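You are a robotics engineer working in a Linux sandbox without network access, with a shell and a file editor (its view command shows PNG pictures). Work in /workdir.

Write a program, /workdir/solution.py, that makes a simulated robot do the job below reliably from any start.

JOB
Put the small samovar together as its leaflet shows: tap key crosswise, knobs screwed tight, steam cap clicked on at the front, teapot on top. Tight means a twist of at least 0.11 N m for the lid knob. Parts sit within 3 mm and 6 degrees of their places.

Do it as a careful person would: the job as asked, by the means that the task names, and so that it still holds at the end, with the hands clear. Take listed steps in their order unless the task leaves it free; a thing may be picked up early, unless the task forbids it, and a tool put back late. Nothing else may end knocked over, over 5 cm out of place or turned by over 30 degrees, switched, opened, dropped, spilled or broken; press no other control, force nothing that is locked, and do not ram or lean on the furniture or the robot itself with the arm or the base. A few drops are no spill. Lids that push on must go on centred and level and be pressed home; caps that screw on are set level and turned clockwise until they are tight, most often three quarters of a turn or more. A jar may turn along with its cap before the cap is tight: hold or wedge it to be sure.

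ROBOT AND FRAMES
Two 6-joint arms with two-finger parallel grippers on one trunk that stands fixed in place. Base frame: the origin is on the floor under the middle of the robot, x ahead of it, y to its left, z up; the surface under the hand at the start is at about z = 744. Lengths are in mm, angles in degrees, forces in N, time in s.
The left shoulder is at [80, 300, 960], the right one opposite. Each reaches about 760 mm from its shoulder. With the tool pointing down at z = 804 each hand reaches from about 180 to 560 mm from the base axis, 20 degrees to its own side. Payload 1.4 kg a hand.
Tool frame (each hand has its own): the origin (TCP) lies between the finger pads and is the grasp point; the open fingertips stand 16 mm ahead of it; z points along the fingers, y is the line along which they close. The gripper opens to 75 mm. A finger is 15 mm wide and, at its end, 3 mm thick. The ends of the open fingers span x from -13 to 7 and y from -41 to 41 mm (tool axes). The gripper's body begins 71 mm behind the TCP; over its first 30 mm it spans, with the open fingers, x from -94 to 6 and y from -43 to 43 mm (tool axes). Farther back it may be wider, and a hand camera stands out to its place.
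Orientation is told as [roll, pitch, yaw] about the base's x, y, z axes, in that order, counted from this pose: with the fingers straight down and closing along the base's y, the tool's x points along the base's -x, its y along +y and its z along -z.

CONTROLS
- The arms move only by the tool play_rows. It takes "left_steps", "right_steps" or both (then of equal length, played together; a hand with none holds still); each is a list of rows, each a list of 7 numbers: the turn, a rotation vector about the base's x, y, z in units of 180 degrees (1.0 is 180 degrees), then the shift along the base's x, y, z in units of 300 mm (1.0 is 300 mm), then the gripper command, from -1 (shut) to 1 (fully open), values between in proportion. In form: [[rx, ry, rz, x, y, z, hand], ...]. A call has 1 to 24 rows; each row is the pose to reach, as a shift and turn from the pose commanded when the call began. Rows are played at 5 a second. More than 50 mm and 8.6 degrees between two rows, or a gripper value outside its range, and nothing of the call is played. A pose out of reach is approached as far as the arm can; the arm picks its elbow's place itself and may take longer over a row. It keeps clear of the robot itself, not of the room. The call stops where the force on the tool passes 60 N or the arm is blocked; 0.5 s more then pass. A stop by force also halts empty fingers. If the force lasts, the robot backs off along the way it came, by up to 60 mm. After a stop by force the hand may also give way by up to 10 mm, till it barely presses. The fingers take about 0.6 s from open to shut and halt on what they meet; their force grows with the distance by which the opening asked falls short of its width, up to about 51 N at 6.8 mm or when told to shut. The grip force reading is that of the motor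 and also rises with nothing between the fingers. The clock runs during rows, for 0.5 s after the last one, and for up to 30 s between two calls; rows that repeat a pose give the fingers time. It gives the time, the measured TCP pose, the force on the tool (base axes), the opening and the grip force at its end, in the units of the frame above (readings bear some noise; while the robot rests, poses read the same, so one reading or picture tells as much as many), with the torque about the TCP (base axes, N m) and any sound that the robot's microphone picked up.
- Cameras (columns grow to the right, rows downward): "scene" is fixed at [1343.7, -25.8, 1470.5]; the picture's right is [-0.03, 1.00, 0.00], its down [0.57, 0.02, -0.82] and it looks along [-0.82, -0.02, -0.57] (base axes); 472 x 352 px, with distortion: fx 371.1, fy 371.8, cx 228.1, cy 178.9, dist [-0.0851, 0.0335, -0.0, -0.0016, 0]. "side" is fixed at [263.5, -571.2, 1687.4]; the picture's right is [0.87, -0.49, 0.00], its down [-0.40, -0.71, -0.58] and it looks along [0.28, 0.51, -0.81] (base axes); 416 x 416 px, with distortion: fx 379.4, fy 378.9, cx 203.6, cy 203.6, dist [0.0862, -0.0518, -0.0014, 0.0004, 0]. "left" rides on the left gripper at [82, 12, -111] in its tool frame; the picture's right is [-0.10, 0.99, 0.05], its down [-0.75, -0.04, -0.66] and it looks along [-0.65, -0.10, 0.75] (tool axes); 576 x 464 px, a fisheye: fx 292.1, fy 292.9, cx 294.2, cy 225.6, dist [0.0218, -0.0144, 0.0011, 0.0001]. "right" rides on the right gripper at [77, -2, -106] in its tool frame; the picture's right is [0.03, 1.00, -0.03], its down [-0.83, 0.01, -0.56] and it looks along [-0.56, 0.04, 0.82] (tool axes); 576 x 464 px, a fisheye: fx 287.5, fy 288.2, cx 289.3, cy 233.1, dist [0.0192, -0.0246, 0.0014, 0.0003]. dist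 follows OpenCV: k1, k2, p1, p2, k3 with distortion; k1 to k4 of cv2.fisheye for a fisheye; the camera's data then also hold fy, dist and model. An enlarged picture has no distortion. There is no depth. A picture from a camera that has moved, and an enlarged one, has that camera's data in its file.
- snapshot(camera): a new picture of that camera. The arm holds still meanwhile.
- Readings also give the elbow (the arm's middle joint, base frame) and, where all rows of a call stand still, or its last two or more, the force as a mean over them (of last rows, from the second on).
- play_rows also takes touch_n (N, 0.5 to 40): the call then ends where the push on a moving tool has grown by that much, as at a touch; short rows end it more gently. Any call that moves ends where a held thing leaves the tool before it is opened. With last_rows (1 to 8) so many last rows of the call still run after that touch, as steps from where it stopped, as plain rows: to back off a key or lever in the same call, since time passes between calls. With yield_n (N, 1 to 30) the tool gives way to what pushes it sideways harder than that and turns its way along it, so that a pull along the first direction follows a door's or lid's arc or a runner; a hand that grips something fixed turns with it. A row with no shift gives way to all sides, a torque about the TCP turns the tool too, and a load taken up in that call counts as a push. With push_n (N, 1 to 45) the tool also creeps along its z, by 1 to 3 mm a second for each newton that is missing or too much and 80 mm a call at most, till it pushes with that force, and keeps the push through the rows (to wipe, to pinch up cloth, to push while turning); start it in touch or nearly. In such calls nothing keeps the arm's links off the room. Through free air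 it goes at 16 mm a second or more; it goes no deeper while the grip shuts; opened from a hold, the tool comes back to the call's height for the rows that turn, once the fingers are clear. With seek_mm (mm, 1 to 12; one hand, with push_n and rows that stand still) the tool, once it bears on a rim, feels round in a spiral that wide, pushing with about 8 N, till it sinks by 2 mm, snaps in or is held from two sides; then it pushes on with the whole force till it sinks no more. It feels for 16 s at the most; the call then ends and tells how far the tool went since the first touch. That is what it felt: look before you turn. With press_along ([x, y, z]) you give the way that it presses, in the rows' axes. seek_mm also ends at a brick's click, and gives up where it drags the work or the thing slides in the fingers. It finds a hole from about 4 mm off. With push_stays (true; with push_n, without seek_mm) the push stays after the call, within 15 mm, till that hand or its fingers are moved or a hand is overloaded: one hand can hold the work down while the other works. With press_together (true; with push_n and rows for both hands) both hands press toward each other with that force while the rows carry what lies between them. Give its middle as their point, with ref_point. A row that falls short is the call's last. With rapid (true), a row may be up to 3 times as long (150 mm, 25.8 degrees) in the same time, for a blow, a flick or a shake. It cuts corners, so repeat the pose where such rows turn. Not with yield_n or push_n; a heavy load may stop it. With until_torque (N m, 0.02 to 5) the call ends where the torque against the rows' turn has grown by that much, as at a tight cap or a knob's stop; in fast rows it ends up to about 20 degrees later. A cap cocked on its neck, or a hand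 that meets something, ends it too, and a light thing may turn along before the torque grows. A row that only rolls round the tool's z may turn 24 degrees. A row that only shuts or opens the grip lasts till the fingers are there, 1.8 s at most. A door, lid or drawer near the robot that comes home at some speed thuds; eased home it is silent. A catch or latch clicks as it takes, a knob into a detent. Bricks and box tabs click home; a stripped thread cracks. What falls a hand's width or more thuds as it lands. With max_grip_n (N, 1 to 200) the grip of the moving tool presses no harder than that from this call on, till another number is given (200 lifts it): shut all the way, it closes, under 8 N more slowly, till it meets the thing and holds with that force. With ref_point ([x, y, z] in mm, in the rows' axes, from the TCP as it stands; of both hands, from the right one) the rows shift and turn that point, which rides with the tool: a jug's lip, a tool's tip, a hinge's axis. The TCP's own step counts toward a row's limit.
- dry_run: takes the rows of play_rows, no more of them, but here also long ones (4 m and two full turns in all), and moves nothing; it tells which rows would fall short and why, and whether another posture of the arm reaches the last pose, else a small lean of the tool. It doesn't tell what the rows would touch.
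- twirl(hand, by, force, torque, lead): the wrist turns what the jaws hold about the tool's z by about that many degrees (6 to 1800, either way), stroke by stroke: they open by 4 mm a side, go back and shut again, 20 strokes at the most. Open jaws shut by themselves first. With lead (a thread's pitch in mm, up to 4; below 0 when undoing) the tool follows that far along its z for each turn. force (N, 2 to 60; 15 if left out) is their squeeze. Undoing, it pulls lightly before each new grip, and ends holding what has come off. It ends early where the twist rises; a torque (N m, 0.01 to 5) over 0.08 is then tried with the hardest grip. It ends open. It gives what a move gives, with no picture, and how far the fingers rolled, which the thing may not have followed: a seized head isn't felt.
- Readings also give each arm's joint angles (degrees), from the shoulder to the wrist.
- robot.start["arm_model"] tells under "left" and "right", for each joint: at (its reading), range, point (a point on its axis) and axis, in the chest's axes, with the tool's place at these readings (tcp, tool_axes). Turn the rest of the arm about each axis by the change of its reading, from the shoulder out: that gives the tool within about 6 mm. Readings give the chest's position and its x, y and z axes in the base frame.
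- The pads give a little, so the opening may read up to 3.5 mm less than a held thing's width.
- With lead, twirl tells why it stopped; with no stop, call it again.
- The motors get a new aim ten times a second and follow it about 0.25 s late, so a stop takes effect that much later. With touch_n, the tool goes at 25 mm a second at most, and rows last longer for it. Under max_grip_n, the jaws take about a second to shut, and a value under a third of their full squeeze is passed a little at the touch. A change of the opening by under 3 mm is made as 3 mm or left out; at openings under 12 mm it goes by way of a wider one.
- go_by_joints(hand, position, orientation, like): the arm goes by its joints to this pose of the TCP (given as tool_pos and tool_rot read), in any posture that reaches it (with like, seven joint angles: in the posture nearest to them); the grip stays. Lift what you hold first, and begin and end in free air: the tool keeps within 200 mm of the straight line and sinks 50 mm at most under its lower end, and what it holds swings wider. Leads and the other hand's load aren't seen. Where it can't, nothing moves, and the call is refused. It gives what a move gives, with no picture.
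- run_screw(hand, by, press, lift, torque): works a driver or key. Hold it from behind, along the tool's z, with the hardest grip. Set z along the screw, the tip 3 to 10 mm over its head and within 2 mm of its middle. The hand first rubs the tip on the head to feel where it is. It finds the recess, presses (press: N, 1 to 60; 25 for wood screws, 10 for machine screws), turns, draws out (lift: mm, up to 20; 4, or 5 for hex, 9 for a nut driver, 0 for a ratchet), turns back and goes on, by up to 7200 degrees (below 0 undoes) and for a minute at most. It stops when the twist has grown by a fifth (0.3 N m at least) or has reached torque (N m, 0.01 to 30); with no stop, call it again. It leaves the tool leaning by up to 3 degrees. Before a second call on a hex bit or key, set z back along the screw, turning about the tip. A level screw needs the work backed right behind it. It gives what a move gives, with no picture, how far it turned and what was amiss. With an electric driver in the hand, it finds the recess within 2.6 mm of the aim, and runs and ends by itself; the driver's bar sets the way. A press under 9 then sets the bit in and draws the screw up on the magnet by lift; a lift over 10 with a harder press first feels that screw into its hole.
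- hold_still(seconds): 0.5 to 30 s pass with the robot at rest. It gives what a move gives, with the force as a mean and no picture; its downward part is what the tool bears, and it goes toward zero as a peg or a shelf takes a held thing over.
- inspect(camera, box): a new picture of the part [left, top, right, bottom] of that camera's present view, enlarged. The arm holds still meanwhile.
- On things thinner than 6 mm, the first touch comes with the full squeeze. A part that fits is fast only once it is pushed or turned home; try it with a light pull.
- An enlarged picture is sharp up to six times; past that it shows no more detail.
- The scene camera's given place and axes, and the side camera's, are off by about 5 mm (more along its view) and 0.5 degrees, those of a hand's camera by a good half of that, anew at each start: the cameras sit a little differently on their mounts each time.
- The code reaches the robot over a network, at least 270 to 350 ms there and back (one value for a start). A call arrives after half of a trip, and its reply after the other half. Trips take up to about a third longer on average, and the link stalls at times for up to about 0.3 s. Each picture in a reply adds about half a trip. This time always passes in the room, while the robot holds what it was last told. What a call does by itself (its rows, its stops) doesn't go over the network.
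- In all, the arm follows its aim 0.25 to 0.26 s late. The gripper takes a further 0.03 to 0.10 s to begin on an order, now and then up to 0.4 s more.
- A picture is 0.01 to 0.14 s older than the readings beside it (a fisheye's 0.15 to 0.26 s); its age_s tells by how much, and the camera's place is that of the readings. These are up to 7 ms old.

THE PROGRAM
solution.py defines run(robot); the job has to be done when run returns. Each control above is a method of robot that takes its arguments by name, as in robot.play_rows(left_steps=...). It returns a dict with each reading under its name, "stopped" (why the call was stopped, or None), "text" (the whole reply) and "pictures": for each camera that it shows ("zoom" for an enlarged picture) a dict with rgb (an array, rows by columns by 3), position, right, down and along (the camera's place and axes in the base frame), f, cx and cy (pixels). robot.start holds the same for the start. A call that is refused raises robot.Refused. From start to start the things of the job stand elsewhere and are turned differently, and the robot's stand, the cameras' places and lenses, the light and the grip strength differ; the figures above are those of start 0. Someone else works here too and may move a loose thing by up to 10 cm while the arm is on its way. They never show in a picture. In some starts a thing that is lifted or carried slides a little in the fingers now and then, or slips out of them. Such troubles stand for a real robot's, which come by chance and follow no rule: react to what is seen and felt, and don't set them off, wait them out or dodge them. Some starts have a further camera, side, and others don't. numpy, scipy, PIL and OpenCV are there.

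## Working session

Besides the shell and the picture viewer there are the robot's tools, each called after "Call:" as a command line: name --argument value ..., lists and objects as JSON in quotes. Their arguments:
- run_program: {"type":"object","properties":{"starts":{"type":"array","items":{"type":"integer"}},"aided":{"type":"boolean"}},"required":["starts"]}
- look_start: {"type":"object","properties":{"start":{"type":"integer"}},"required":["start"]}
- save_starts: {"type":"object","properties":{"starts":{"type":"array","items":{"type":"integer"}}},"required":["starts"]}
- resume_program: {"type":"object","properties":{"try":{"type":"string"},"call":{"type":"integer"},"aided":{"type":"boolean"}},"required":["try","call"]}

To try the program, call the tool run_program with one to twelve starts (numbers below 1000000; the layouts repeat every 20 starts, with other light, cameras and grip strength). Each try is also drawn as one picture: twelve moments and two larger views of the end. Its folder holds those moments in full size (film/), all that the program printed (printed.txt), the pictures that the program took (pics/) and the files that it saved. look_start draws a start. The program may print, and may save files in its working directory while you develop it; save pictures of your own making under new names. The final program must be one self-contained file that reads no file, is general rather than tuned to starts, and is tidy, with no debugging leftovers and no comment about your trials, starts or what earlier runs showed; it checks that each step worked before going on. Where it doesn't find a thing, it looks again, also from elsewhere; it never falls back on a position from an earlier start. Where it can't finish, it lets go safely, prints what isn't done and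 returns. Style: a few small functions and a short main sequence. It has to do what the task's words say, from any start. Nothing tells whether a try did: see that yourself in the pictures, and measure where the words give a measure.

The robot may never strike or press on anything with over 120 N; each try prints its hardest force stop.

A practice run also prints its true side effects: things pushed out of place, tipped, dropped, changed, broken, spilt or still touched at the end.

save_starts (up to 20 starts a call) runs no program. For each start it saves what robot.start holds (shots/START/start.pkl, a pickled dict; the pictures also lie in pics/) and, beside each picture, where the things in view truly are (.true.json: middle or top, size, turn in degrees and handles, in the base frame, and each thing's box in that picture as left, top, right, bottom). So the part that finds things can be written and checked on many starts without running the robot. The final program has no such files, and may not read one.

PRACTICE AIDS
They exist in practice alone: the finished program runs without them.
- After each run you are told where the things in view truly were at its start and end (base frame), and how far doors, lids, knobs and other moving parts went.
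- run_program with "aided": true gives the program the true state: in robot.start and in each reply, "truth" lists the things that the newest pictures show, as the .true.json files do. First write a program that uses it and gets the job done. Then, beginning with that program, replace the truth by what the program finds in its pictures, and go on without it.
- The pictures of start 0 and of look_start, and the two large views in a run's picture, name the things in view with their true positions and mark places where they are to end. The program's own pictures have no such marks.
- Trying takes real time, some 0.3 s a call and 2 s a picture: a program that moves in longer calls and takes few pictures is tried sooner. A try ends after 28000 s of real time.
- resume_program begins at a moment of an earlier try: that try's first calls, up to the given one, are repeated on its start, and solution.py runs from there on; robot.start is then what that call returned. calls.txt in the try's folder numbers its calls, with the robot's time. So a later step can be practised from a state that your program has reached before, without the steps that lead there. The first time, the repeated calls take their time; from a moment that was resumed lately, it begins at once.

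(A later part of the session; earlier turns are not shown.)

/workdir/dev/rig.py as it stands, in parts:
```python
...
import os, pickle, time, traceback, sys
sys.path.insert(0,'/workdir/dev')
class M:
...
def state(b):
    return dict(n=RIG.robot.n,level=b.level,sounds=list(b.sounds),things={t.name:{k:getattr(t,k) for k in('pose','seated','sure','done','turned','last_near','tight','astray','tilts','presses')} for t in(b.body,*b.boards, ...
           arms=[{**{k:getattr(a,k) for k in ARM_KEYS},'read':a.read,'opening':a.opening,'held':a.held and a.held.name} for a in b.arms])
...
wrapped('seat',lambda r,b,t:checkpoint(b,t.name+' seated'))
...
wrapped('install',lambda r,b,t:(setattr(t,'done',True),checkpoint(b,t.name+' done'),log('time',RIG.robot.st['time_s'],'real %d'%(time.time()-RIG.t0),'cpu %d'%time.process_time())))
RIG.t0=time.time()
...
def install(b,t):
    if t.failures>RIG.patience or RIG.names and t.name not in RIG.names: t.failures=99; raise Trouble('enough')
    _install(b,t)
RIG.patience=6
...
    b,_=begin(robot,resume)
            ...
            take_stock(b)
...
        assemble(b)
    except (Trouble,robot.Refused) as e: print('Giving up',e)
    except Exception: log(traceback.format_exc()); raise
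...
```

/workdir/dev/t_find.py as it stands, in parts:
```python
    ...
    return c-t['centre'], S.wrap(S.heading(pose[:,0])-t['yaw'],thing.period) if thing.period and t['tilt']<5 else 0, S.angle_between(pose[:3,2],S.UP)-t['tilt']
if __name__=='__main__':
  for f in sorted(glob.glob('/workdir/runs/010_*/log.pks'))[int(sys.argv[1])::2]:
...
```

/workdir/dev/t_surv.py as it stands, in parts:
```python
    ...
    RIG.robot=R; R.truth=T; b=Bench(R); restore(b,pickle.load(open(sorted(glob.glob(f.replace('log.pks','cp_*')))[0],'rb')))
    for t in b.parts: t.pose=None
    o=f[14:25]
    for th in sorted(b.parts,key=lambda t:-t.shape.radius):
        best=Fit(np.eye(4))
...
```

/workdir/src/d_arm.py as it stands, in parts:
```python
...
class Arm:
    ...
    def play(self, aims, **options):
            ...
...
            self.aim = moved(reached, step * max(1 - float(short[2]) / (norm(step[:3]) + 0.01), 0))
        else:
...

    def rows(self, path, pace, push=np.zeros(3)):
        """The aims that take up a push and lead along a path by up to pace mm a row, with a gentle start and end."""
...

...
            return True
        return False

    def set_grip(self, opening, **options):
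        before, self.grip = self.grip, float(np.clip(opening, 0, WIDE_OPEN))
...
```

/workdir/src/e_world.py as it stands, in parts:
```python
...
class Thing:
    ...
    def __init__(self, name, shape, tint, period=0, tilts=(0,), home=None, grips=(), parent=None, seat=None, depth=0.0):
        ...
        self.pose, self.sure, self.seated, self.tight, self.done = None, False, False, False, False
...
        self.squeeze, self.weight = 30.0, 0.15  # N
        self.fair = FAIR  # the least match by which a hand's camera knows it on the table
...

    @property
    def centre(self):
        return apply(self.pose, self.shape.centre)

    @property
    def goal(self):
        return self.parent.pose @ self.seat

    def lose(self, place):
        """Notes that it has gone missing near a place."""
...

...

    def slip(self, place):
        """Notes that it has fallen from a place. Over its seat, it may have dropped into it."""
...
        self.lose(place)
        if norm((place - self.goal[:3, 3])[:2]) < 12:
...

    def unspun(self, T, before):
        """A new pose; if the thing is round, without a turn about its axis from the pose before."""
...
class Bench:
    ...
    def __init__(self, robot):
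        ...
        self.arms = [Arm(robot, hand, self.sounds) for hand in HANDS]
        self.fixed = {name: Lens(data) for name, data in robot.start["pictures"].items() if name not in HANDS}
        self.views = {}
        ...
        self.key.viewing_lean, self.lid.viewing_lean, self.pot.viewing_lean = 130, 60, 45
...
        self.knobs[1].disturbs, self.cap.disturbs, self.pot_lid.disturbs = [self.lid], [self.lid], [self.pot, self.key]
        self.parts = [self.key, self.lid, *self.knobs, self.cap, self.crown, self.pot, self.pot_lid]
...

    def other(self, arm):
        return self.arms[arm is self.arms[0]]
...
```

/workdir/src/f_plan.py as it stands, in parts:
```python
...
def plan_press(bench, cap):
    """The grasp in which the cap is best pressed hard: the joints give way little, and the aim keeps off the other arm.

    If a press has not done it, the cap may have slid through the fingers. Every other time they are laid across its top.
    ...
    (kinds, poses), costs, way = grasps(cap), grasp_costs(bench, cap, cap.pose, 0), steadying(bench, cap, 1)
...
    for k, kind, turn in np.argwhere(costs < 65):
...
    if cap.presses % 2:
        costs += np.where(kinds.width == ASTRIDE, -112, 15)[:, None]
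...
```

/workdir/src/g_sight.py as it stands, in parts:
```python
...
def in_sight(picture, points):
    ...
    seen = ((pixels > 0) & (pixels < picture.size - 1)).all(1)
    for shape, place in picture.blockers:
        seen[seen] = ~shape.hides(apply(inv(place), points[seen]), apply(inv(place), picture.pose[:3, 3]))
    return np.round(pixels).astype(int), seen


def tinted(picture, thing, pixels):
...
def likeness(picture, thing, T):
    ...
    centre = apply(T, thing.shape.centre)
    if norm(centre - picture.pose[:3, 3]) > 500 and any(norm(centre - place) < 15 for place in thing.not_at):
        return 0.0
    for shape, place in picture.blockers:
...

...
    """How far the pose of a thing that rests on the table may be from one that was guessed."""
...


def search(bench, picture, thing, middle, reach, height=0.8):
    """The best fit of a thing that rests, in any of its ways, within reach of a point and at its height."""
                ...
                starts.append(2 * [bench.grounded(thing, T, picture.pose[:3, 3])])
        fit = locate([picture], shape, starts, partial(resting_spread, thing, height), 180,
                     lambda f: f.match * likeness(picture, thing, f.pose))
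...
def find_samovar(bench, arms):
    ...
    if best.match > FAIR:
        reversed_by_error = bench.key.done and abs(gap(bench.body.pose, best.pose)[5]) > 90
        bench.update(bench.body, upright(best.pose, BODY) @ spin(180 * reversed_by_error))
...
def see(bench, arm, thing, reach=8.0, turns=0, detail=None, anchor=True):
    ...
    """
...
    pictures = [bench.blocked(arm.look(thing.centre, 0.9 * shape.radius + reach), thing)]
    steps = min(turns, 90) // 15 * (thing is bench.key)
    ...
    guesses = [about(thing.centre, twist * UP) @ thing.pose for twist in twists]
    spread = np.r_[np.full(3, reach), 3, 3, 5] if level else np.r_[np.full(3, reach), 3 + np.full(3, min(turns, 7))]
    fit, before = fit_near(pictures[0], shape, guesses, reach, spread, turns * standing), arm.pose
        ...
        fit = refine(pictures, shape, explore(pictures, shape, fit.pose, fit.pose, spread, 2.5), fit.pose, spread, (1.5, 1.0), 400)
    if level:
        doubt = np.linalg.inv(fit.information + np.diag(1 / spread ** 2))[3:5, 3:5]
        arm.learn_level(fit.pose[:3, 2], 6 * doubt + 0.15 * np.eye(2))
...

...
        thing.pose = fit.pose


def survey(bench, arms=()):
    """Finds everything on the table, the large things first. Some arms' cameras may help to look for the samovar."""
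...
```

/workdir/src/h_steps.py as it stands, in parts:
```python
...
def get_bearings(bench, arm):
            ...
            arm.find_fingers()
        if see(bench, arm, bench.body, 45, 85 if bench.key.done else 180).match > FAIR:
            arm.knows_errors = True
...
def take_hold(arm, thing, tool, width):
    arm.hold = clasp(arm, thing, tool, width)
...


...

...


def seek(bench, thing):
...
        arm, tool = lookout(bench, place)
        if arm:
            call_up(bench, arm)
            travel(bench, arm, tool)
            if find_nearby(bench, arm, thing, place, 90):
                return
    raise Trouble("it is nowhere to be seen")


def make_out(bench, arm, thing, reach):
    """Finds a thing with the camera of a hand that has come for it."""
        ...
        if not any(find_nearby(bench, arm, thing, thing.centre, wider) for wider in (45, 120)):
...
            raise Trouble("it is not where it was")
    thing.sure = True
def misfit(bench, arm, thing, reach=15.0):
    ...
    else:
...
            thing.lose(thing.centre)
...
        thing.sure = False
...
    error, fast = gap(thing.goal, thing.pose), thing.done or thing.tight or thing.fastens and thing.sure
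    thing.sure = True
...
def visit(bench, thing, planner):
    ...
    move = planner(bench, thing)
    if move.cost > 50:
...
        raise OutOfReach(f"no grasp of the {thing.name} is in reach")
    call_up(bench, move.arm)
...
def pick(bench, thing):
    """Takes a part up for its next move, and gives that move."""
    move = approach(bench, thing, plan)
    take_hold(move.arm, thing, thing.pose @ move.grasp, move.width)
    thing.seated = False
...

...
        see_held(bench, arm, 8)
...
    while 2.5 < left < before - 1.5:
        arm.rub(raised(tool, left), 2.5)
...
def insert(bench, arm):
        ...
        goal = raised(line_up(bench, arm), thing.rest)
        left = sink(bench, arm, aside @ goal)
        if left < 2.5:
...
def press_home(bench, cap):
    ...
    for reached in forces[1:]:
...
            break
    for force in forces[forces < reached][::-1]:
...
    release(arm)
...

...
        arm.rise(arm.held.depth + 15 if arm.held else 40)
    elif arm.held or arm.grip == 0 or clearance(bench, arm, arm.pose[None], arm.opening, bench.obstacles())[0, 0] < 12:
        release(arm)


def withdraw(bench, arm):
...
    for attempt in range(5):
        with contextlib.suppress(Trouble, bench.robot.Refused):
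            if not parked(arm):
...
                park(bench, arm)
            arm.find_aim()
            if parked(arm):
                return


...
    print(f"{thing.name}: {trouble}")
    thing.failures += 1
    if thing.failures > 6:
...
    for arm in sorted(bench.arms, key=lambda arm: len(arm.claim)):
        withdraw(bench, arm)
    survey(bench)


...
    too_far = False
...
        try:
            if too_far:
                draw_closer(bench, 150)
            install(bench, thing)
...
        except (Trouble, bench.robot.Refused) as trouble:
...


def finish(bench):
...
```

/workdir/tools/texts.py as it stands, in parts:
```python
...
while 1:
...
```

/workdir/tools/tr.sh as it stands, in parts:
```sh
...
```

View /tmp/o.jpg

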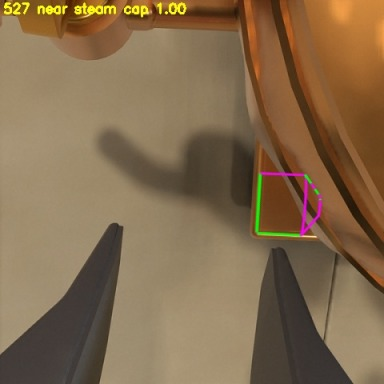

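```bash
cd /workdir && grep -n -A8 "def distance" src/a_geometry.py | tail -32; sed -n 13,52p src/b_models.py | cut -c1-170; cat > /tmp/e1.py <<'E'
import sys; sys.path.insert(0,'/workdir/dev')
from ed import *
# ---- arm
between('src/d_arm.py','''        cut_short = self.reply["stopped"] or''','''    def rows(self''','''        stopped, short = self.reply["stopped"], re.search(r"out of reach\\D*(\\d+).*: (.*); short by ([\\d.]+)", self.reply["text"])
        if stopped:
            self.aim, self.push = self.read, np.zeros(3)
        elif short:
            reached, missed = [self.aim, *aims][int(short[1]) - 1:][:2]
            step = gap(reached, missed)
            self.aim = moved(reached, step * max(1 - float(short[3]) / (norm(step[:3]) + 0.01), 0))
        else:
            self.aim = aims[-1]
        self.sounds += re.findall("snap|pop", " ".join(re.findall("heard:.*", self.reply["text"])))
        if self.held and (self.opening < 0.4 * self.width or "left the tool" in (stopped or "")):
            self.held.slip((self.pose @ self.hold)[:3, 3])
            self.held = None
            raise Trouble("it has slipped out of the fingers")
        if stopped:
            raise Trouble(f"the {self.hand} arm has stopped short: {stopped}")
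        if "out of reach" in self.reply["text"]:
            raise OutOfReach(f"the {self.hand} arm does not reach its aim")

''')
sub('src/d_arm.py','''.*: (.*); short by ([\\d.]+)"''','''.*short by ([\\d.]+)"''')
sub('src/d_arm.py','float(short[3])','float(short[2])')
sub('src/d_arm.py','''    def set_grip(self''','''    def press(self, T, push, **options):
        """Pushes with a force at a pose. Tells whether the arm could be aimed that far."""
        with contextlib.suppress(OutOfReach):
            self.play(self.rows([T], 4, push), **options)
            return True
        return False

    def set_grip(self''')
# ---- steps
sub('src/h_steps.py','''        arm.play(arm.rows([tool], 4, reached * way))
        if bench.clicked and reached > 6 or arm.load > 46:
''','''        if not arm.press(tool, reached * way) or bench.clicked and reached > 6 or arm.load > 46:
''')
sub('src/h_steps.py','arm.play(arm.rows([tool], 4, force * way), max_grip_n=round(force + 4))','arm.press(tool, force * way, max_grip_n=round(force + 4))')
between('src/h_steps.py','def seek(','def make_out','''def hiding_places(bench, thing):
    """The places at which to look for a missing part, the likeliest first."""
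    hints = [*thing.last_near, thing.home.centre]
    grid = [np.array([x, y, bench.level]) for x in range(210, 661, 112) for y in range(-660, 661, 120)]
    grid = [place for place in grid if norm((place - bench.body.pose[:3, 3])[:2]) > 45]
    return bench.ledges(thing) + sorted(grid, key=lambda place: min(norm((place - hint)[:2]) for hint in hints))[:36]


def seek(bench, thing):
    """Looks for a missing part with the hands' cameras. A search that has been broken off goes on where it was."""
    thing.unsearched = thing.unsearched or hiding_places(bench, thing)
    while thing.unsearched:
        place = thing.unsearched.pop(0)
        arm, tool = lookout(bench, place)
        if arm:
            call_up(bench, arm)
            travel(bench, arm, tool)
            if find_nearby(bench, arm, thing, place, 90):
                return
    raise Trouble("it is nowhere to be seen")


''')
sub('src/h_steps.py','''            thing.not_at.append(thing.centre)
            thing.lose(thing.centre)
            raise''','''            thing.miss()
            raise''')
between('src/h_steps.py','''        if not (thing.sure or thing.done or thing.tight):''','''    error, fast =''','''        if not (thing.sure or thing.tight or thing.done and thing is not bench.key):
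            thing.lose(thing.centre)
            find_cocked(bench, arm, thing)
        thing.sure = False
        raise Trouble(f"the {thing.name} is not to be seen on its seat")
''')
sub('src/h_steps.py','''    if move.cost > 50:
        raise''','''    if move.cost > 50:
        if planner is plan and (thing.failures % 2 or not thing.sure):
            thing.miss()
        raise''')
between('src/h_steps.py','def sink(','    while 2.5 < left','''def sink(bench, arm, goal):
    """Lowers the held part to a pose, rubbing it round where it is held up. Gives the height that is left."""
    hold = arm.hold
    if 2.5 < arm.lower(goal @ inv(hold)) < 12:  # it may only have slid in the fingers
        see_held(bench, arm, 8)
        arm.hold = arm.hold if norm(gap(hold, arm.hold)[:3]) > 2.5 else hold
    tool = goal @ inv(arm.hold)
    left, before = gap(tool, arm.pose)[2], np.inf
''')
sub('src/h_steps.py','sink(arm, aside @ goal @ inv(arm.hold))','sink(bench, arm, aside @ goal)')
sub('src/h_steps.py','''    arm.held = thing
''','''    arm.held, thing.astray = thing, False
''')
between('src/h_steps.py','def withdraw(','def finish(','''def withdraw(bench, arm):
    """Frees a hand from what it is at, and takes it out of the way. A part that is deep in its seat stays there."""
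    if arm.held and not arm.held.seated and norm(gap(arm.pose @ arm.hold, arm.held.goal)[:3]) < 0.3 * arm.held.depth:
        arm.held.pose, arm.held.seated = arm.pose @ arm.hold, True
    for attempt in range(5):
        with contextlib.suppress(Trouble, bench.robot.Refused):
            if not parked(arm):
                back_out(bench, arm, upward=attempt % 2)
                park(bench, arm)
            arm.find_aim()
            if parked(arm):
                return


def recover(bench, thing, trouble):
    """After any trouble with a part the hands withdraw, and everything is looked for anew."""
    print(f"{thing.name}: {trouble}")
    thing.failures += 1
    if thing.failures > 6:
        raise trouble
    for arm in sorted(bench.arms, key=lambda arm: len(arm.claim)):
        withdraw(bench, arm)
    survey(bench)


def assemble(bench):
    """Installs the parts in their order, and any that has come out of its place again."""
    too_far = False
    while thing := next((part for part in bench.parts if not part.done), None):
        try:
            if too_far:
                draw_closer(bench, 150)
            install(bench, thing)
            thing.done, too_far = True, False
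        except (Trouble, bench.robot.Refused) as trouble:
            too_far = isinstance(trouble, OutOfReach) and thing.pose is not None
            recover(bench, thing, trouble)


''')
sub('src/h_steps.py','def withdraw(','''def back_out(bench, arm, upward):
    """Takes a hand a little away from what it is at: straight up with a loose part, else open and back."""
    if upward or arm.held and not arm.held.seated:
        arm.rise(arm.held.depth + 15 if arm.held else 40)
    elif arm.held or arm.grip == 0 or clearance(bench, arm, arm.pose[None], arm.opening, bench.obstacles())[0, 0] < 12:
        release(arm)


def withdraw(''')
sub('src/h_steps.py','''        for thing in bench.parts:
            persist(bench, thing)
''','''        assemble(bench)
''')
# ---- world
sub('src/e_world.py','''        self.last_near, self.not_at, self.failures, self.turned, self.presses = [], [], 0, 0, 0
''','''        self.last_near, self.not_at, self.unsearched, self.failures, self.turned, self.presses = [], [], [], 0, 0, 0
        self.astray = False  # whether it may have come to rest aslant, on something else
''')
between('src/e_world.py','    def lose(','    def unspun','''    def lose(self, place):
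        """Notes that it has gone missing near a place."""
        self.pose, self.seated, self.sure, self.done, self.astray = None, False, False, False, True
        self.last_near, self.unsearched, self.turned, self.tilts = [place], [], 0, self.tilts_after_fall

    def miss(self):
        """Notes that it is not where it was taken to be: it has been moved, or something else was taken for it."""
        self.not_at.append(self.centre)
        if self.sure:
            self.lose(self.centre)
        self.pose = None

    def slip(self, place):
        """Notes that it has fallen from a place. Over its seat, it may have dropped into it."""
        done = self.done
        self.lose(place)
        if norm((place - self.goal[:3, 3])[:2]) < 12:
            self.pose, self.seated, self.done = self.goal, True, done

''')
sub('src/e_world.py','''        self.crown.tilts_after_fall, self.pot.tilts_after_fall = (0, 68, 180), (0, 63, 90, 125, 180)
''','''        for thing, tilts in ((self.lid, (13, 26)), (self.crown, (15, 68, 180)), (self.pot, (15, 63, 90, 125, 180))):
            thing.tilts_after_fall = (0, *tilts)
''')
# ---- sight
sub('src/g_sight.py','''    if any(norm(centre - apply(place, shape.centre)) < 0.4 * shape.radius for shape, place in picture.blockers):
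        return 0.0
''','''    for shape, place in picture.blockers:
        inside = apply(inv(place), centre)
        if norm(inside - shape.centre) < 0.4 * shape.radius or shape.distance(inside[None], 10)[0] < 2:
            return 0.0
''')
between('src/g_sight.py','def resting_spread','def search','''def resting_spread(thing, height, T):
    """How far the pose of a thing that rests on the table may be from one that was guessed."""
    tilt = 5 if thing.astray else 1.5
    return [30, 30, height, tilt, tilt, 30] if T[2, 2] > 0.99 else [30, 30, max(height, 2.5), 10, 10, 20]


''')
sub('src/g_sight.py','lambda T: resting_spread(T, height), 180,','partial(resting_spread, thing, height), 180,')
sub('src/g_sight.py','''    shape, standing = bench.figure(thing), thing.pose[2, 2] > 0.98
''','''    shape, standing, loose = bench.figure(thing), thing.pose[2, 2] > 0.98, thing.parent and not thing.seated
    level = standing and not (loose and thing.astray)
''')
sub('src/g_sight.py','''    spread = np.r_[np.full(3, reach), 3, 3, 5] if standing else''','''    spread = np.r_[np.full(3, reach), 3, 3, 5] if level else''')
sub('src/g_sight.py','''    loose = thing.parent and not thing.seated
    if fit''','''    if fit''')
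sub('src/g_sight.py','''    if standing:
        doubt''','''    if level:
        doubt''')
sub('src/g_sight.py','def survey(','''def find_cocked(bench, arm, thing):
    """Looks with a hand's camera whether a missing part stands cocked, half out of its seat."""
    mouth, half_out = apply(thing.goal, thing.depth * UP), raised(thing.goal, thing.depth / 2)
    guesses = [about(mouth, rot(way * UP) @ [tilt, 0, 0]) @ half_out @ spin(turn)
               for tilt in (12, 25) for way in range(0, 360, 30) for turn in range(0, thing.period or 1, 30)]
    picture = bench.blocked(arm.look(apply(half_out, thing.shape.centre), thing.shape.radius + 12), thing)
    fit = fit_near(picture, thing.shape, guesses, 8, [6, 6, 6, 8, 8, 15], grain=1)
    if fit.match > GOOD:
        thing.pose = fit.pose


def survey(''')
# ---- plan
between('src/f_plan.py','''    for k, kind, turn in np.argwhere(costs < 65):''','''    if cap.presses % 2:''','''    holding = [room_taken(arm, arm.claim[:1]) for arm in bench.arms if arm.claim]
    for k, kind, turn in np.argwhere(costs < 65):
        arm, tool = bench.arms[k], cap.pose @ poses[kind, turn]
        angles = yielding(arm.base, tool, cap.centre, 40 * way)
        aims = np.array([bent(arm.base, tool, share * angles - arm.slack) for share in (0.5, 0.75, 1)])
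        room, overlap = posture(arm.base, aims[-1])[0], -distance_of(*arm_balls(arm, aims, ASTRIDE), holding).min()
        lack = max(46 - hardest_push(arm.base, tool, cap.centre, way), 0)
        costs[k, kind, turn] += (norm(angles) / 10) ** 2 + max(8 - room, 0) + lack / 3 + max(overlap - 12, 0) / 3
''')
sub('src/f_plan.py','''one in which the joints give way little.
''','''the joints give way little, and the aim keeps off the other arm.
''')
# ---- rig
sub('dev/rig.py',"""wrapped('persist',lambda r,b,t:(checkpoint(b,t.name+' done')""","""wrapped('find_cocked',lambda r,b,a,t:(log('cocked',t.name,t.pose is not None and err(t,t.pose)),save_fit('cocked',t.name,Fit(None,0))))
wrapped('install',lambda r,b,t:(setattr(t,'done',True),checkpoint(b,t.name+' done')""")
sub('dev/rig.py',"""        for t in b.parts:
            if not names or t.name in names: persist(b,t)
""","""        RIG.names=names
        if first: first(b)
        assemble(b)
""")
sub('dev/rig.py',"def trial(robot,names=None,resume=None):","def trial(robot,names=None,resume=None,first=None):")
sub('dev/rig.py',"    if t.failures>RIG.patience:","    if t.failures>RIG.patience or RIG.names and t.name not in RIG.names:")
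sub('dev/rig.py',"'turned','last_near','tight')","'turned','last_near','tight','astray','tilts','presses')")
E
python /tmp/e1.py && tools/build.sh && python --version
```

```text
182-    def __init__(self, solid, T):
183-        self.solid, self.back, self.centre, self.radius = solid, inv(T), apply(T, solid.centre), solid.radius
--
187:    def distance(self, points):
188-        return self.solid.distance(apply(self.back, points))
189-
190-
191-class Balls:
192-    """The room that some balls take up."""
193-
194-    def __init__(self, points, radii):
195-        self.points, self.radii = points.reshape(-1, 3), np.resize(radii, points.size // 3)
--
199:    def distance(self, points, reach):
200-        return reduce(np.minimum, (norm(points - point, axis=1) - r for point, r in zip(self.points, self.radii)), reach)
201-
202-
203-def box(xs, ys, zs):
204-    return Hull(list(itertools.product(xs, ys, zs)))
205-
206-
207-def rod(a, b, radius, end_radius=None, ends=1):
--
249:    def distance(self, points, reach=30.0):
250-        """The distance of each point from the thing, up to reach."""
251-        result = np.full(len(points), float(reach))
252-        for solid in self.solids:
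253-            near = norm(points - solid.centre, axis=1) < solid.radius + reach
254-            if near.any():
255-                result[near] = np.minimum(result[near], solid.distance(points[near]))
256-        return result
257-


BODY = Shape(
    Lathe([(0, 17.5), (45.2, 17.5, 0), (45.2, 17.7), (30.9, 25.4, 0), (26.9, 30.4, 1), (26.9, 43, 1), (45.1, 50.7, 0),
           (61.7, 65.4, 0), (69.7, 85.9, 0), *band(108), *band(137.5), (68.4, 146.8, 1), (70.3, 151.9), (63.4, 151.9),
           (63.4, 99, 0), (50, 84, 0), (0, 84)], sides=64),
    Lathe([(0, 79), (19.15, 79, 0), (19.15, 195.9, 0), (17.2, 199), (15.9, 199, 1), (0, 199)]),
    marks=[box((-54, 54), (-54, 54), (11.7, 18.5)),
           Lathe([(0, 56.1), (8.7, 56.1), (8.7, 61.5, 0), (11.4, 61.5), (11.4, 85.6), (6.9, 85.6), (6.3, 84.4), (6.3, 62, 0),
                  (0, 62)], (0, -102, 0)),
           rod((0, -58, 72.8), (0, -88, 72.8), 5.8, ends=0), rod((0, -87, 72.8), (0, -94, 72.8), 6.75),
           rod((0, -110, 72.8), (0, -117.7, 72.8), 5.15),
           *tube([(0, -117.7, 72.8, 4.5), (0, -123.7, 71.2, 4.5), (0, -128.1, 66.8, 4.5), (0, -129.7, 60.8, 4.5)]),
           Lathe([(0, 49.3), (4.5, 49.3), (4.5, 60.8, 0), (0, 60.8)], (0, -129.7, 0), sides=24),
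           *[rod((x, -24.9, 136), (x, 24.9, 136), 7.1) for x in (-98.2, 98.2)]])
KEY = Shape(
    Lathe([(0, 0), (4.2, 0), (5.9, 3.2, 0), (5.9, 19.9), (9.4, 19.9), (9.4, 23.1), (3.65, 23.1), (3.65, 27.9, 0), (0, 27.9)]),
    Hull([(side * x, y, z) for x, z in [(0, 23.9), (14.8, 37.4), (16.3, 41.7), (13.2, 52.4), (0, 57.6)]
          for side in (-1, 1) for y in (-3, 3)]))
LID = Shape(
    Lathe([(20, 10.9, 0), (62, 5, 0), (62, 0, 0), (65, 0), (65, 6, 0), (70.3, 6), (70.3, 8.95), (61, 10.9, 0), (48, 13.5, 0),
           (33.5, 14.05, 1), (32.3, 13.95, 1), (24.4, 13.9, 0), (24.4, 30.85), (21.45, 30.85), (20, 29.45)], sides=64),
    marks=[*[Lathe([(0, 11), (2.8, 11, 0), (2.8, 21.6, 0), (2, 22.95), (0, 22.95)], (x, 0, 0), sides=20) for x in (-52.75, 52.75)],
           Lathe([(0, 12), (5.35, 12, 0), (5.35, 19.95, 0), (4.45, 20.85, 1), (2.9, 20.85, 1), (0, 20.85)], (0, -47.8, 0), sides=24)])
KNOB = Shape(Lathe([(0, 11), (3.3, 11, 0), (3.3, 1), (4.3, 0), (8.5, 0), (8.5, 12, 1), (11.5, 17, 0), (11.5, 31), (7, 35.1),
                    (3.9, 35.1, 0), (3.9, 35.9), (0, 35.9)]))
CAP = Shape(Lathe([(0, 0), (9.45, 0), (9.45, 14), (3.1, 18.95, 0), (0, 18.95)]))
CROWN = Shape(Lathe([(21.4, 0), (24.7, 0), (24.7, 16), (36.1, 28.8), (36.1, 37.95), (32.5, 37.95), (30.45, 35.85), (30.45, 31, 0),
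                     (26.5, 31), (21.55, 17), (21.4, 15.85, 1)], sides=48))
POT = Shape(
    Lathe([(0, 0), (28.1, 0), (28.1, 8, 1), (27.5, 8.1, 0), (32.9, 12.6, 0), (36.8, 17.9, 0), (39, 23.6, 0),
           (39.3, 29.5, 0), (37.9, 35.3, 0), (34.6, 40.8, 0), (29.8, 45.6, 0), (23.5, 49.6, 1), (23.5, 59.6, 1),
           (22.6, 60.9, 0), (22, 60.9, 1), (19.35, 60.1, 1), (19.35, 48, None), (0, 48)], sides=48),
    marks=[*map(dot, range(0, 360, 36)),
           *tube([(x, 0, z, 3.7) for x, z in [(29, 46), (48.5, 50.2), (57.8, 44.9), (58.4, 29.8), (47.9, 20.8), (33.7, 17.8)]]),
           *tube([(-34.5, 0, 22.2, 6.05), (-51.1, 0, 30.1, 4.9), (-54.8, 0, 42.3, 4.3), (-58.3, 0, 54.9, 3.5)])])
POT_LID = Shape(Lathe([(0, 0), (19.2, 0), (19.2, 7.2), (23.5, 7.2), (23.5, 9.2), (14, 13.6, 0), (5.6, 15.85, 1), (7.4, 23.8, 1),
                       (7.4, 27.2), (3.95, 30.3), (0, 30.3)]))
BOARD = Shape(box((-105, 105), (-135, 135), (0, 9)), *[box((99 * side, 105 * side), (-135, 135), (8, 12)) for side in (-1, 1)])
RING = Shape(Lathe([(6.3, 8, 0), (16.4, 8, 0), (16.4, 30), (7.5, 30), (6.3, 28.8)], (51, -89, 0), sides=32))
Python 3.13.15
```

```bash
cd /workdir && cat > /tmp/e2.py <<'E'
import sys; sys.path.insert(0,'/workdir/dev')
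from ed import *
sub('src/h_steps.py','''        if planner is plan and (thing.failures % 2 or not thing.sure):
            thing.miss()
''','')
sub('src/h_steps.py','''    move = approach(bench, thing, plan)
''','''    if grasp_costs(bench, thing, thing.pose, 30).min() > 50:
        thing.miss()
        raise OutOfReach("no hand gets at it where it seems to be")
    move = approach(bench, thing, plan)
''')
sub('src/h_steps.py',' and thing.pose is not None\n            recover','\n            recover')
sub('src/g_sight.py','''    if norm(centre - picture.pose[:3, 3]) > 500 and any(norm(centre - place) < 15 for place in thing.not_at):
''','''    misses_allowed = 1 if norm(centre - picture.pose[:3, 3]) < 500 else 0
    if sum(norm(centre - place) < 15 for place in thing.not_at) > misses_allowed:
''')
sub('src/g_sight.py','''    if fit.match > GOOD:
        thing.pose = fit.pose
''','''    if fit.match > GOOD:
        thing.pose, thing.sure = fit.pose, True
''')
sub('src/g_sight.py','bench.key.done and abs','bench.begun and abs')
sub('src/h_steps.py','85 if bench.key.done else','85 if bench.begun else')
sub('src/e_world.py','''    def other(self, arm):''','''    @property
    def begun(self):
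        """Whether any part is in place, so that the way the samovar faces is beyond doubt."""
        return any(part.done for part in self.parts)

    def other(self, arm):''')
E
python /tmp/e2.py && tools/build.sh && cat > dev/t_tmp.py <<'E'
from cpb import *
import cv2,time,copy
def pics(run,ns):
    out={}; f=open(f'/workdir/runs/{run.replace("_","_start")}/log.pks','rb')
    while 1:
        try: e=pickle.load(f)
        except EOFError: return out
        if 'pic' in e and e['n'] in ns: e['pic']['rgb']=cv2.imdecode(e['pic']['rgb'],1); out[e['n']]=e
class R:
    def __init__(s,e): s.e=e
    def inspect(s,**k): return {'pictures':{'zoom':s.e['pic']}}
def use(b,e):
    a=[a for a in b.arms if a.hand==e['cam']][0]; a.robot=R(e); a.take_in(e['st']); return a
def show(t): return (np.round(t.centre),'tilt %.0f yaw %.0f'%(S.angle_between(t.pose[:3,2],S.UP),S.heading(t.pose[:,0]))) if t.pose is not None else None
if __name__=='__main__':
    P=pics('057_141',(188,191,192,193,212,214,217))
    b=bench('057_141',189); t=b.lid; c=t.centre; t.lose(c)
    p=S.Picture(P[188]['pic']); t0=time.time(); f=S.search(b,p,t,b.on_board(c),175); t.pose=f.pose; print('fixed %.2f'%f.match,show(t),time.time()-t0); T0=t.pose
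    for n in (191,192):
        t.pose=T0; a=use(b,P[n]); t0=time.time(); print(n,'see %.2f'%S.see(b,a,t,25,180).match,show(t),time.time()-t0)
    for n in (193,212,214,217):
        a=use(b,P[n]); t.pose=None; t0=time.time(); f=S.search(b,a.look(c,100),t,b.on_board(c),90,5); t.pose=f.pose; print(n,'near %.2f'%f.match,show(t),time.time()-t0)
    P=pics('057_142',(818,819,821,844,845))
    _f=S.fit_near
    for n0,n in ((818,819),(818,821),(844,845)):
        b=bench('057_142',808); a=use(b,P[n0]); S.fit_near=_f; S.see(b,a,b.body,25,25); a=use(b,P[n]); b.key.lose(b.key.centre); t0=time.time()
        S.fit_near=lambda *x,**k:(lambda f:(print('%.2f'%f.match,end=' '),f)[1])(_f(*x,**k))
        S.find_cocked(b,a,b.key); print(n,show(b.key),time.time()-t0)
        if b.key.pose is not None:
            print('see',S.see(b,a,b.key,25,180).match,show(b.key)); m=S.plan(b,b.key); print(m.arm.hand,m.lean,m.width,m.cost,m.stopover is not None)
    S.fit_near=_f
    P=pics('057_124',(527,)); b=bench('057_124',540); a=use(b,P[527]); b.cap.pose=None; f=S.search(b,a.look(b.body.centre,10),b.cap,b.on_board([400,-270]),45,5); b.cap.pose=f.pose; print(f.match,show(b.cap))
E
python dev/t_tmp.py
```

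```text
fixed 0.53 (array([415., 158., 764.]), 'tilt 12 yaw 94') 3.3148138523101807
191 see 0.46 (array([415., 158., 764.]), 'tilt 12 yaw 95') 0.22680377960205078
192 see 0.44 (array([415., 158., 764.]), 'tilt 12 yaw 95') 0.22368502616882324
193 near 0.18 (array([426., 137., 750.]), 'tilt 5 yaw 78') 3.5552618503570557
212 near 0.44 (array([412., 157., 764.]), 'tilt 12 yaw 95') 3.67678165435791
214 near 0.37 (array([412., 161., 763.]), 'tilt 12 yaw 96') 3.6489381790161133
217 near 0.22 (array([414., 164., 764.]), 'tilt 11 yaw 95') 3.3568077087402344
0.22 819 None 0.6013453006744385
0.38 821 None 0.6056468486785889
0.39 845 None 0.6066174507141113
0.24895725253045362 (array([ 390., -257.,  746.]), 'tilt 77 yaw 75')
```

```bash
cd /workdir && cp dev/t_tmp.py dev/t_off.py && cat > dev/t_tmp.py <<'E'
from t_off import *
from vis import tile
def draw(pic,shape,T,size=400):
    k=size/max(pic.rgb.shape[:2]); im=cv2.resize(pic.rgb,None,fx=k,fy=k,interpolation=cv2.INTER_AREA)
    P,W=S.outline(pic,shape,T,350); off,tr,_=S.pull(pic,T,P,W,1.0)
    for q,t in zip(pic.project(S.apply(T,P)),tr): cv2.circle(im,tuple(int(x) for x in q*k),1,(0,255,0) if t>.3 else (255,0,255),-1)
    return cv2.resize(im[::-1,::-1],(size,size))
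P=pics('057_142',(818,819,821,844,845)); _f=S.fit_near; ims=[]
def spy(p,sh,*x,**k):
    f=_f(p,sh,*x,**k); print('%.2f'%f.match,np.round(S.apply(f.pose,sh.centre)),'tilt %.0f yaw %.0f'%(S.angle_between(f.pose[:3,2],S.UP),S.heading(f.pose[:,0])),'origin in seat',S.apply(S.inv(b.key.goal),f.pose[:3,3])); ims.append(draw(p,sh,f.pose)); return f
for n0,n in ((818,819),(818,821),(844,845)):
    b=bench('057_142',808); a=use(b,P[n0]); S.fit_near=_f; S.see(b,a,b.body,25,25); a=use(b,P[n]); b.key.lose(b.key.centre)
    S.fit_near=spy; S.find_cocked(b,a,b.key)
tile(ims,'/tmp/o.jpg',3,1)
E
python dev/t_tmp.py
```

```text
0.22 [ 501. -241.  851.] tilt 23 yaw 44 origin in seat [-1.1  0.3 14.5]
0.38 [ 502. -241.  850.] tilt 25 yaw -31 origin in seat [-1.3 -0.2 13.5]
0.39 [ 502. -241.  850.] tilt 26 yaw -31 origin in seat [-2.4 -0.9 14.2]
```

View /tmp/o.jpg

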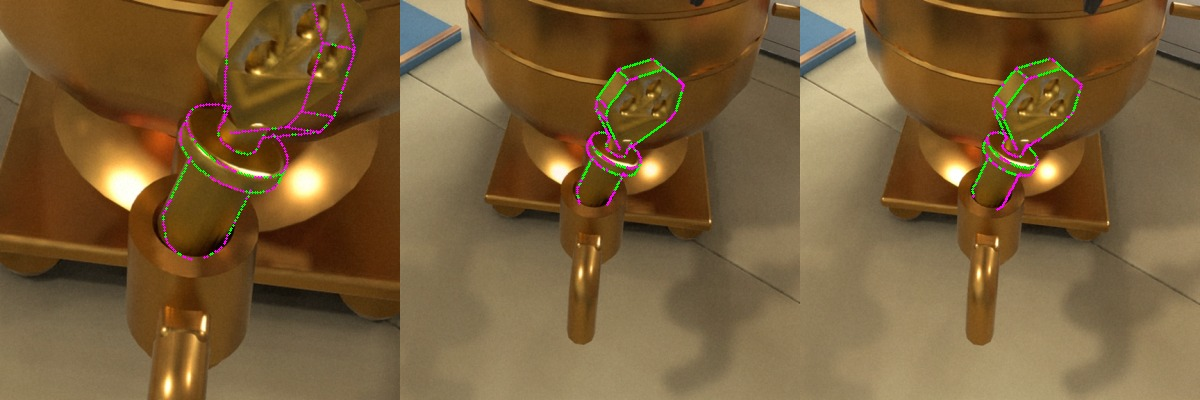

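```bash
cd /workdir && python - <<'E'
import sys; sys.path.insert(0,'/workdir/dev')
from ed import *
sub('src/g_sight.py','''    if fit.match > GOOD:
        thing.pose, thing.sure = fit.pose, True''','''    if fit.match > thing.fair + 0.07:
        thing.pose, thing.sure = fit.pose, True''')
sub('src/g_sight.py','raised(thing.goal, thing.depth / 2)','raised(thing.goal, 0.6 * thing.depth)')
sub('src/g_sight.py','thing.shape.radius + 12), thing)','thing.shape.radius + 25), thing)')
E
cat > dev/r2.py <<'E'
def run(robot):
    t=robot.start['time_s']; P='/workdir/runs/057_start%d/cp_%03d.pkl'
    cases={(142,808):(None,None),(141,189):(['lid'],lambda b:(b.lid.lose(b.lid.centre),survey(b))),(124,494):(['steam cap'],None),(125,629):(['steam cap'],keep_hold)}
    def when(s,n): return float(open('/workdir/runs/057_start%d/calls.txt'%s).read().split('\n')[n-1].split()[1])
    k=min(cases,key=lambda k:abs(when(*k)-t))
    trial(robot,cases[k][0],P%k,cases[k][1])
def keep_hold(b):
    global steady,plan_press
    s,p,d=steady,plan_press,distance_of
    steady=lambda b,*a:None if any(x.claim for x in b.arms) else s(b,*a)
    def pp(b,c):
        global distance_of
        if not c.presses: distance_of=lambda P,r,o:np.full(3,30.) if len(P)==3 and len(o)==1 else d(P,r,o)
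        try: return p(b,c)
        finally: distance_of=d
    plan_press=pp
E
tools/build.sh dev/rig.py dev/r2.py
```

```text
(no output)
```

Call:
resume_program --try "057_start141" --call 189 --aided true

```text
start 141: the program ran to its end; ended at 648 s after 60 calls; force stops 1, the hardest at 60 N; side effects: none; picture: runs/058_start141/film.png
truly, at the start (base frame, mm): small samovar middle [479.0, 29.0, 839.0], turned 84.0 degrees; tap key middle [402.0, 138.0, 747.0], turned 46.0 degrees; small samovar lid middle [517.0, 345.0, 764.0], turned 98.0 degrees; samovar crown middle [589.0, -146.0, 767.0], turned -173.0 degrees; spotted teapot middle [533.0, -260.0, 778.0], turned -140.0 degrees; spotted teapot lid middle [429.0, -231.0, 763.0], turned 178.0 degrees; lid knob middle [295.0, 301.0, 759.0], turned 113.0 degrees; lid knob middle [315.0, 277.0, 759.0], turned 37.0 degrees; steam cap middle [443.0, -164.0, 757.0], turned -134.0 degrees; teapot board middle [539.0, -211.0, 745.0], turned -80.0 degrees; samovar lid board middle [405.0, 286.0, 754.0], turned -69.0 degrees; orange t-shirt middle [674.0, -487.0, 771.0], its own corners (two of the hem, then the upper outer ends) [[698.0, -563.0, 740.0], [672.0, -495.0, 740.0], [758.0, -415.0, 740.0], [613.0, -559.0, 740.0]], the middle of its top edge [675.0, -401.0, 744.0], 21% lying open
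truly, at the end (base frame, mm): small samovar middle [482.0, 29.0, 839.0], turned 84.0 degrees; tap key middle [551.0, 21.0, 834.0], turned -103.0 degrees; small samovar lid middle [450.0, 33.0, 900.0], turned 84.0 degrees; samovar crown middle [589.0, -146.0, 767.0], turned -173.0 degrees; spotted teapot middle [533.0, -260.0, 778.0], turned -140.0 degrees; spotted teapot lid middle [429.0, -231.0, 763.0], turned 178.0 degrees; lid knob middle [295.0, 300.0, 759.0], turned 117.0 degrees; lid knob middle [315.0, 277.0, 759.0], turned 37.0 degrees; steam cap middle [443.0, -164.0, 757.0], turned -134.0 degrees
lid knob 1: enough
Giving up enough
Not done: lid knob 1, lid knob 2, steam cap, crown, teapot, teapot lid
```

Call:
resume_program --try "057_start124" --call 494 --aided true

```text
start 124: the program ran to its end; ended at 1773 s after 180 calls; force stops 0; side effects: none; picture: runs/059_start124/film.png
truly, at the start (base frame, mm): small samovar middle [412.0, -231.0, 832.0], turned -101.0 degrees; tap key middle [315.0, 17.0, 772.0], turned -110.0 degrees; small samovar lid middle [461.0, 8.0, 758.0], turned -74.0 degrees; samovar crown middle [395.0, -425.0, 761.0], turned -163.0 degrees; spotted teapot middle [237.0, -468.0, 772.0], turned -39.0 degrees; spotted teapot lid middle [337.0, -542.0, 757.0], turned -96.0 degrees; lid knob middle [341.0, 126.0, 753.0], turned -49.0 degrees; lid knob middle [308.0, 65.0, 753.0], turned 78.0 degrees; steam cap middle [193.0, -379.0, 751.0], turned -151.0 degrees; teapot board middle [272.0, -463.0, 739.0], turned -108.0 degrees; samovar lid board middle [412.0, 47.0, 748.0], turned -106.0 degrees
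truly, at the end (base frame, mm): small samovar middle [380.0, -144.0, 832.0], turned -104.0 degrees; tap key middle [313.0, -128.0, 828.0], turned -107.0 degrees; small samovar lid middle [412.0, -153.0, 894.0], turned -20.0 degrees; samovar crown middle [395.0, -425.0, 761.0], turned -163.0 degrees; spotted teapot middle [237.0, -468.0, 772.0], turned -39.0 degrees; spotted teapot lid middle [337.0, -542.0, 757.0], turned -96.0 degrees; lid knob middle [462.0, -171.0, 910.0], turned 73.0 degrees; lid knob middle [362.0, -135.0, 910.0], turned -162.0 degrees; steam cap middle [193.0, -379.0, 751.0], turned -151.0 degrees; orange t-shirt middle [275.0, -757.0, 765.0], its own corners (two of the hem, then the upper outer ends) [[259.0, -835.0, 734.0], [269.0, -763.0, 734.0], [383.0, -735.0, 734.0], [186.0, -790.0, 734.0]], the middle of its top edge [318.0, -682.0, 738.0], 21% lying open; teapot board middle [272.0, -463.0, 739.0], turned -108.0 degrees
steam cap: no hand gets at it where it seems to be
steam cap: it is not where it was
steam cap: no hand gets at it where it seems to be
steam cap: no hand gets at it where it seems to be
steam cap: no grasp of the steam cap is in reach
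steam cap: no grasp of the steam cap is in reach
steam cap: no grasp of the steam cap is in reach
Giving up no grasp of the steam cap is in reach
Not done: steam cap, crown, teapot, teapot lid
```

Call:
resume_program --try "057_start125" --call 629 --aided true

```text
start 125: the program ran to its end; ended at 2201 s after 194 calls; force stops 0; side effects: none; picture: runs/060_start125/film.png
truly, at the start (base frame, mm): small samovar middle [511.0, -179.0, 837.0], turned -110.0 degrees; tap key middle [424.0, 63.0, 775.0], turned 172.0 degrees; small samovar lid middle [613.0, 40.0, 762.0], turned 92.0 degrees; samovar crown middle [545.0, -407.0, 765.0], turned 28.0 degrees; spotted teapot middle [452.0, -474.0, 776.0], turned -153.0 degrees; spotted teapot lid middle [602.0, -491.0, 761.0], turned -68.0 degrees; lid knob middle [450.0, 208.0, 763.0], turned 65.0 degrees; lid knob middle [435.0, 174.0, 763.0], turned 28.0 degrees; steam cap middle [371.0, -385.0, 755.0], turned -57.0 degrees; teapot board middle [479.0, -432.0, 743.0], turned -91.0 degrees; samovar lid board middle [531.0, 103.0, 752.0], turned -116.0 degrees
truly, at the end (base frame, mm): small samovar middle [495.0, -159.0, 837.0], turned -111.0 degrees; tap key middle [430.0, -135.0, 832.0], turned 69.0 degrees; small samovar lid middle [526.0, -171.0, 898.0], turned -111.0 degrees; samovar crown middle [545.0, -407.0, 765.0], turned 28.0 degrees; spotted teapot middle [452.0, -474.0, 776.0], turned -153.0 degrees; spotted teapot lid middle [602.0, -491.0, 761.0], turned -68.0 degrees; lid knob middle [545.0, -121.0, 914.0], turned 27.0 degrees; lid knob middle [507.0, -220.0, 914.0], turned -14.0 degrees; steam cap middle [481.0, -154.0, 906.0], turned -30.0 degrees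; orange t-shirt middle [509.0, -732.0, 769.0], its own corners (two of the hem, then the upper outer ends) [[505.0, -811.0, 738.0], [505.0, -738.0, 738.0], [613.0, -694.0, 738.0], [427.0, -777.0, 738.0]], the middle of its top edge [541.0, -651.0, 742.0], 21% lying open
steam cap: it has not clicked on
steam cap: it has not clicked on
crown: enough
Giving up enough
Not done: crown, teapot, teapot lid
```

Call:
resume_program --try "057_start142" --call 808 --aided true

```text
start 142: the program ran to its end; ended at 3428 s after 355 calls; force stops 0; side effects: none; picture: runs/061_start142/film.png
truly, at the start (base frame, mm): small samovar middle [538.0, -183.0, 837.0], turned -94.0 degrees; tap key middle [432.0, 33.0, 776.0], turned -173.0 degrees; small samovar lid middle [601.0, 60.0, 762.0], turned 92.0 degrees; samovar crown middle [558.0, -480.0, 765.0], turned 6.0 degrees; spotted teapot middle [431.0, -441.0, 776.0], turned -127.0 degrees; spotted teapot lid middle [508.0, -549.0, 761.0], turned -64.0 degrees; lid knob middle [431.0, 145.0, 764.0], turned -124.0 degrees; lid knob middle [403.0, 108.0, 764.0], turned 156.0 degrees; steam cap middle [433.0, -336.0, 756.0], turned -106.0 degrees; teapot board middle [473.0, -452.0, 743.0], turned -129.0 degrees; samovar lid board middle [524.0, 75.0, 752.0], turned -99.0 degrees
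truly, at the end (base frame, mm): small samovar middle [564.0, -199.0, 837.0], turned -69.0 degrees; tap key middle [508.0, -229.0, 844.0], turned 149.0 degrees; small samovar lid middle [594.0, -186.0, 899.0], turned -69.0 degrees; samovar crown middle [593.0, -187.0, 934.0], turned 14.0 degrees; spotted teapot middle [593.0, -186.0, 975.0], turned -69.0 degrees; spotted teapot lid middle [593.0, -186.0, 1013.0], turned -23.0 degrees; lid knob middle [575.0, -137.0, 914.0], turned -133.0 degrees; lid knob middle [613.0, -235.0, 914.0], turned 141.0 degrees; steam cap middle [549.0, -203.0, 906.0], turned -93.0 degrees; orange t-shirt middle [470.0, -739.0, 769.0], its own corners (two of the hem, then the upper outer ends) [[464.0, -818.0, 739.0], [465.0, -746.0, 739.0], [574.0, -703.0, 739.0], [387.0, -783.0, 739.0]], the middle of its top edge [504.0, -659.0, 742.0], 21% lying open; teapot board middle [473.0, -452.0, 743.0], turned -129.0 degrees
teapot lid: the tap key is not to be seen on its seat
teapot lid: the tap key is not to be seen on its seat
tap key: it is not where it was
tap key: it is not where it was
tap key: it is not where it was
tap key: it is nowhere to be seen
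tap key: it is not where it was
tap key: it is not where it was
tap key: it is nowhere to be seen
Giving up it is nowhere to be seen
Not done: tap key, teapot lid
```

```bash
cd /workdir && tools/tr.sh 059_124 0 999 'PRINT|plan|find steam|nearby.*True|see.*cap|samovar err' 130 | head -60; python tools/track.py 059_124 4 "small samovar lid"
```

```text
497 PRINT steam cap: no hand gets at it where it seems to be
506 samovar err[0.3 -5.9 5.7] yaw-0 tilt0/0 level 732.4
512 find steam cap 0.47 err[158.9 119.3 -9.0] yaw0 tilt89/0
512 plan_drag samovar right lean 45 w 14.2 cost 0.4 
526 plan steam cap right lean -60 w 18.7 cost 9.2 
529 see r steam cap 0.00/0 off [5.7 -7.2 -2.2] err[158.9 119.3 -9.0] yaw0 tilt89/0
531 PRINT steam cap: it is not where it was
538 samovar err[0.5 -5.9 5.6] yaw0 tilt0/0 level 732.4
546 find steam cap 0.47 err[170.2 138.2 -9.0] yaw0 tilt89/0
546 PRINT steam cap: no hand gets at it where it seems to be
552 samovar err[0.5 -5.9 5.6] yaw0 tilt0/0 level 732.4
559 find steam cap 0.42 err[3.2 261.8 -9.0] yaw0 tilt89/0
559 plan_drag samovar right lean 45 w 14.2 cost 0.4 
573 PRINT steam cap: no hand gets at it where it seems to be
582 samovar err[0.4 -5.5 5.8] yaw-0 tilt0/0 level 732.4
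590 find steam cap 0.35 err[114.3 391.0 -0.5] yaw0 tilt92/0
590 plan_drag samovar right lean 45 w 14.2 cost 0.5 
613 nearby steam cap True err[-4.3 -9.7 -2.3] yaw0 tilt5/0
613 plan steam cap right lean -50 w 12.0 cost 112.1 
613 PRINT steam cap: no grasp of the steam cap is in reach
620 samovar err[0.0 -5.6 5.9] yaw0 tilt0/0 level 732.4
628 find steam cap 0.35 err[114.3 391.0 -0.5] yaw0 tilt92/0
628 plan_drag samovar left lean 45 w 14.2 cost 0.6 
643 plan steam cap right lean -50 w 12.0 cost 113.4 
643 PRINT steam cap: no grasp of the steam cap is in reach
650 samovar err[0.3 -6.4 5.8] yaw-0 tilt0/0 level 732.4
658 find steam cap 0.35 err[114.2 391.0 -0.5] yaw0 tilt92/0
658 plan_drag samovar left lean 45 w 14.2 cost 0.6 
671 plan steam cap right lean -50 w 12.0 cost 113.8 
671 PRINT steam cap: no grasp of the steam cap is in reach
671 PRINT Giving up no grasp of the steam cap is in reach
674 PRINT Not done: steam cap, crown, teapot, teapot lid
495 t1346 small samovar lid [ 441 -237  894  -99] 0
522 t1407 small samovar lid [ 451 -225  894 -103] 0
569 t1508 small samovar lid [ 450 -209  894 -105] 0
601 t1588 small samovar lid [ 444 -192  894  -23] 0
639 t1681 small samovar lid [ 432 -166  894  -23] 0
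667 t1748 small samovar lid [ 412 -153  894  -20] 0
```

```bash
cd /workdir && tools/tr.sh 061_142 835 1200 'PRINT|plan|cocked|find tap|nearby.*True|see.*key' 130 | head -36
```

```text
836 plan_turn teapot lid right lean 50 w 14.8 cost 2.3 
840 plan_turn teapot right lean 45 w 47.0 cost 5.8 
845 plan_turn tap key right lean 25 w 33.0 cost 0.0 
849 see r tap key 0.00/0 off [-4.2 -15.4 7.0] err[-8.0 -3.6 -4.3] yaw-37 tilt0/26
850 cocked tap key err[1.6 -8.3 6.4] yaw1 tilt26/26
850 PRINT teapot lid: the tap key is not to be seen on its seat
865 find tap key 0.27 err[-136.1 -131.3 -70.9] yaw78 tilt1/26
865 plan tap key right lean 25 w 33.0 cost 0.2 
867 see r tap key 0.00/0 off [-4.2 -15.4 7.0] err[-136.1 -131.3 -70.9] yaw78 tilt1/26
869 PRINT tap key: it is not where it was
884 find tap key 0.29 err[59.2 -37.6 -70.9] yaw54 tilt1/26
901 nearby tap key True err[-66.5 -70.2 -69.8] yaw-7 tilt6/26
901 plan tap key right lean 50 w 33.0 cost 0.9 
903 see r tap key 0.00/0 off [-4.2 -15.4 7.0] err[-66.5 -70.2 -69.8] yaw-7 tilt6/26
905 PRINT tap key: it is not where it was
920 find tap key 0.28 err[-131.3 275.2 -71.0] yaw-67 tilt3/26
934 nearby tap key True err[-127.2 212.0 -69.5] yaw23 tilt3/26
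934 plan tap key right lean 35 w 33.0 cost 0.9 
936 see r tap key 0.00/0 off [-4.2 -15.4 7.0] err[-127.2 212.0 -69.5] yaw23 tilt3/26
938 PRINT tap key: it is not where it was
953 find tap key 0.28 err[53.7 113.7 -82.8] yaw-14 tilt116/26
1016 PRINT tap key: it is nowhere to be seen
1031 find tap key 0.27 err[59.0 -37.9 -70.9] yaw55 tilt1/26
1048 nearby tap key True err[-55.2 -79.7 -69.6] yaw-7 tilt6/26
1048 plan tap key right lean 35 w 33.0 cost 1.1 
1050 see r tap key 0.00/0 off [-4.2 -15.4 7.0] err[-55.2 -79.7 -69.6] yaw-7 tilt6/26
1052 PRINT tap key: it is not where it was
1067 find tap key 0.29 err[-131.5 275.4 -70.9] yaw-69 tilt2/26
1097 nearby tap key True err[-0.8 -134.5 -62.5] yaw-8 tilt8/26
1097 plan tap key right lean 30 w 33.0 cost 0.5 
1099 see r tap key 0.00/0 off [-4.2 -15.4 7.0] err[-0.8 -134.5 -62.5] yaw-8 tilt8/26
1101 PRINT tap key: it is not where it was
1116 find tap key 0.25 err[5.2 457.6 -70.9] yaw-62 tilt2/26
1160 PRINT tap key: it is nowhere to be seen
1160 PRINT Giving up it is nowhere to be seen
1163 PRINT Not done: tap key, teapot lid
```

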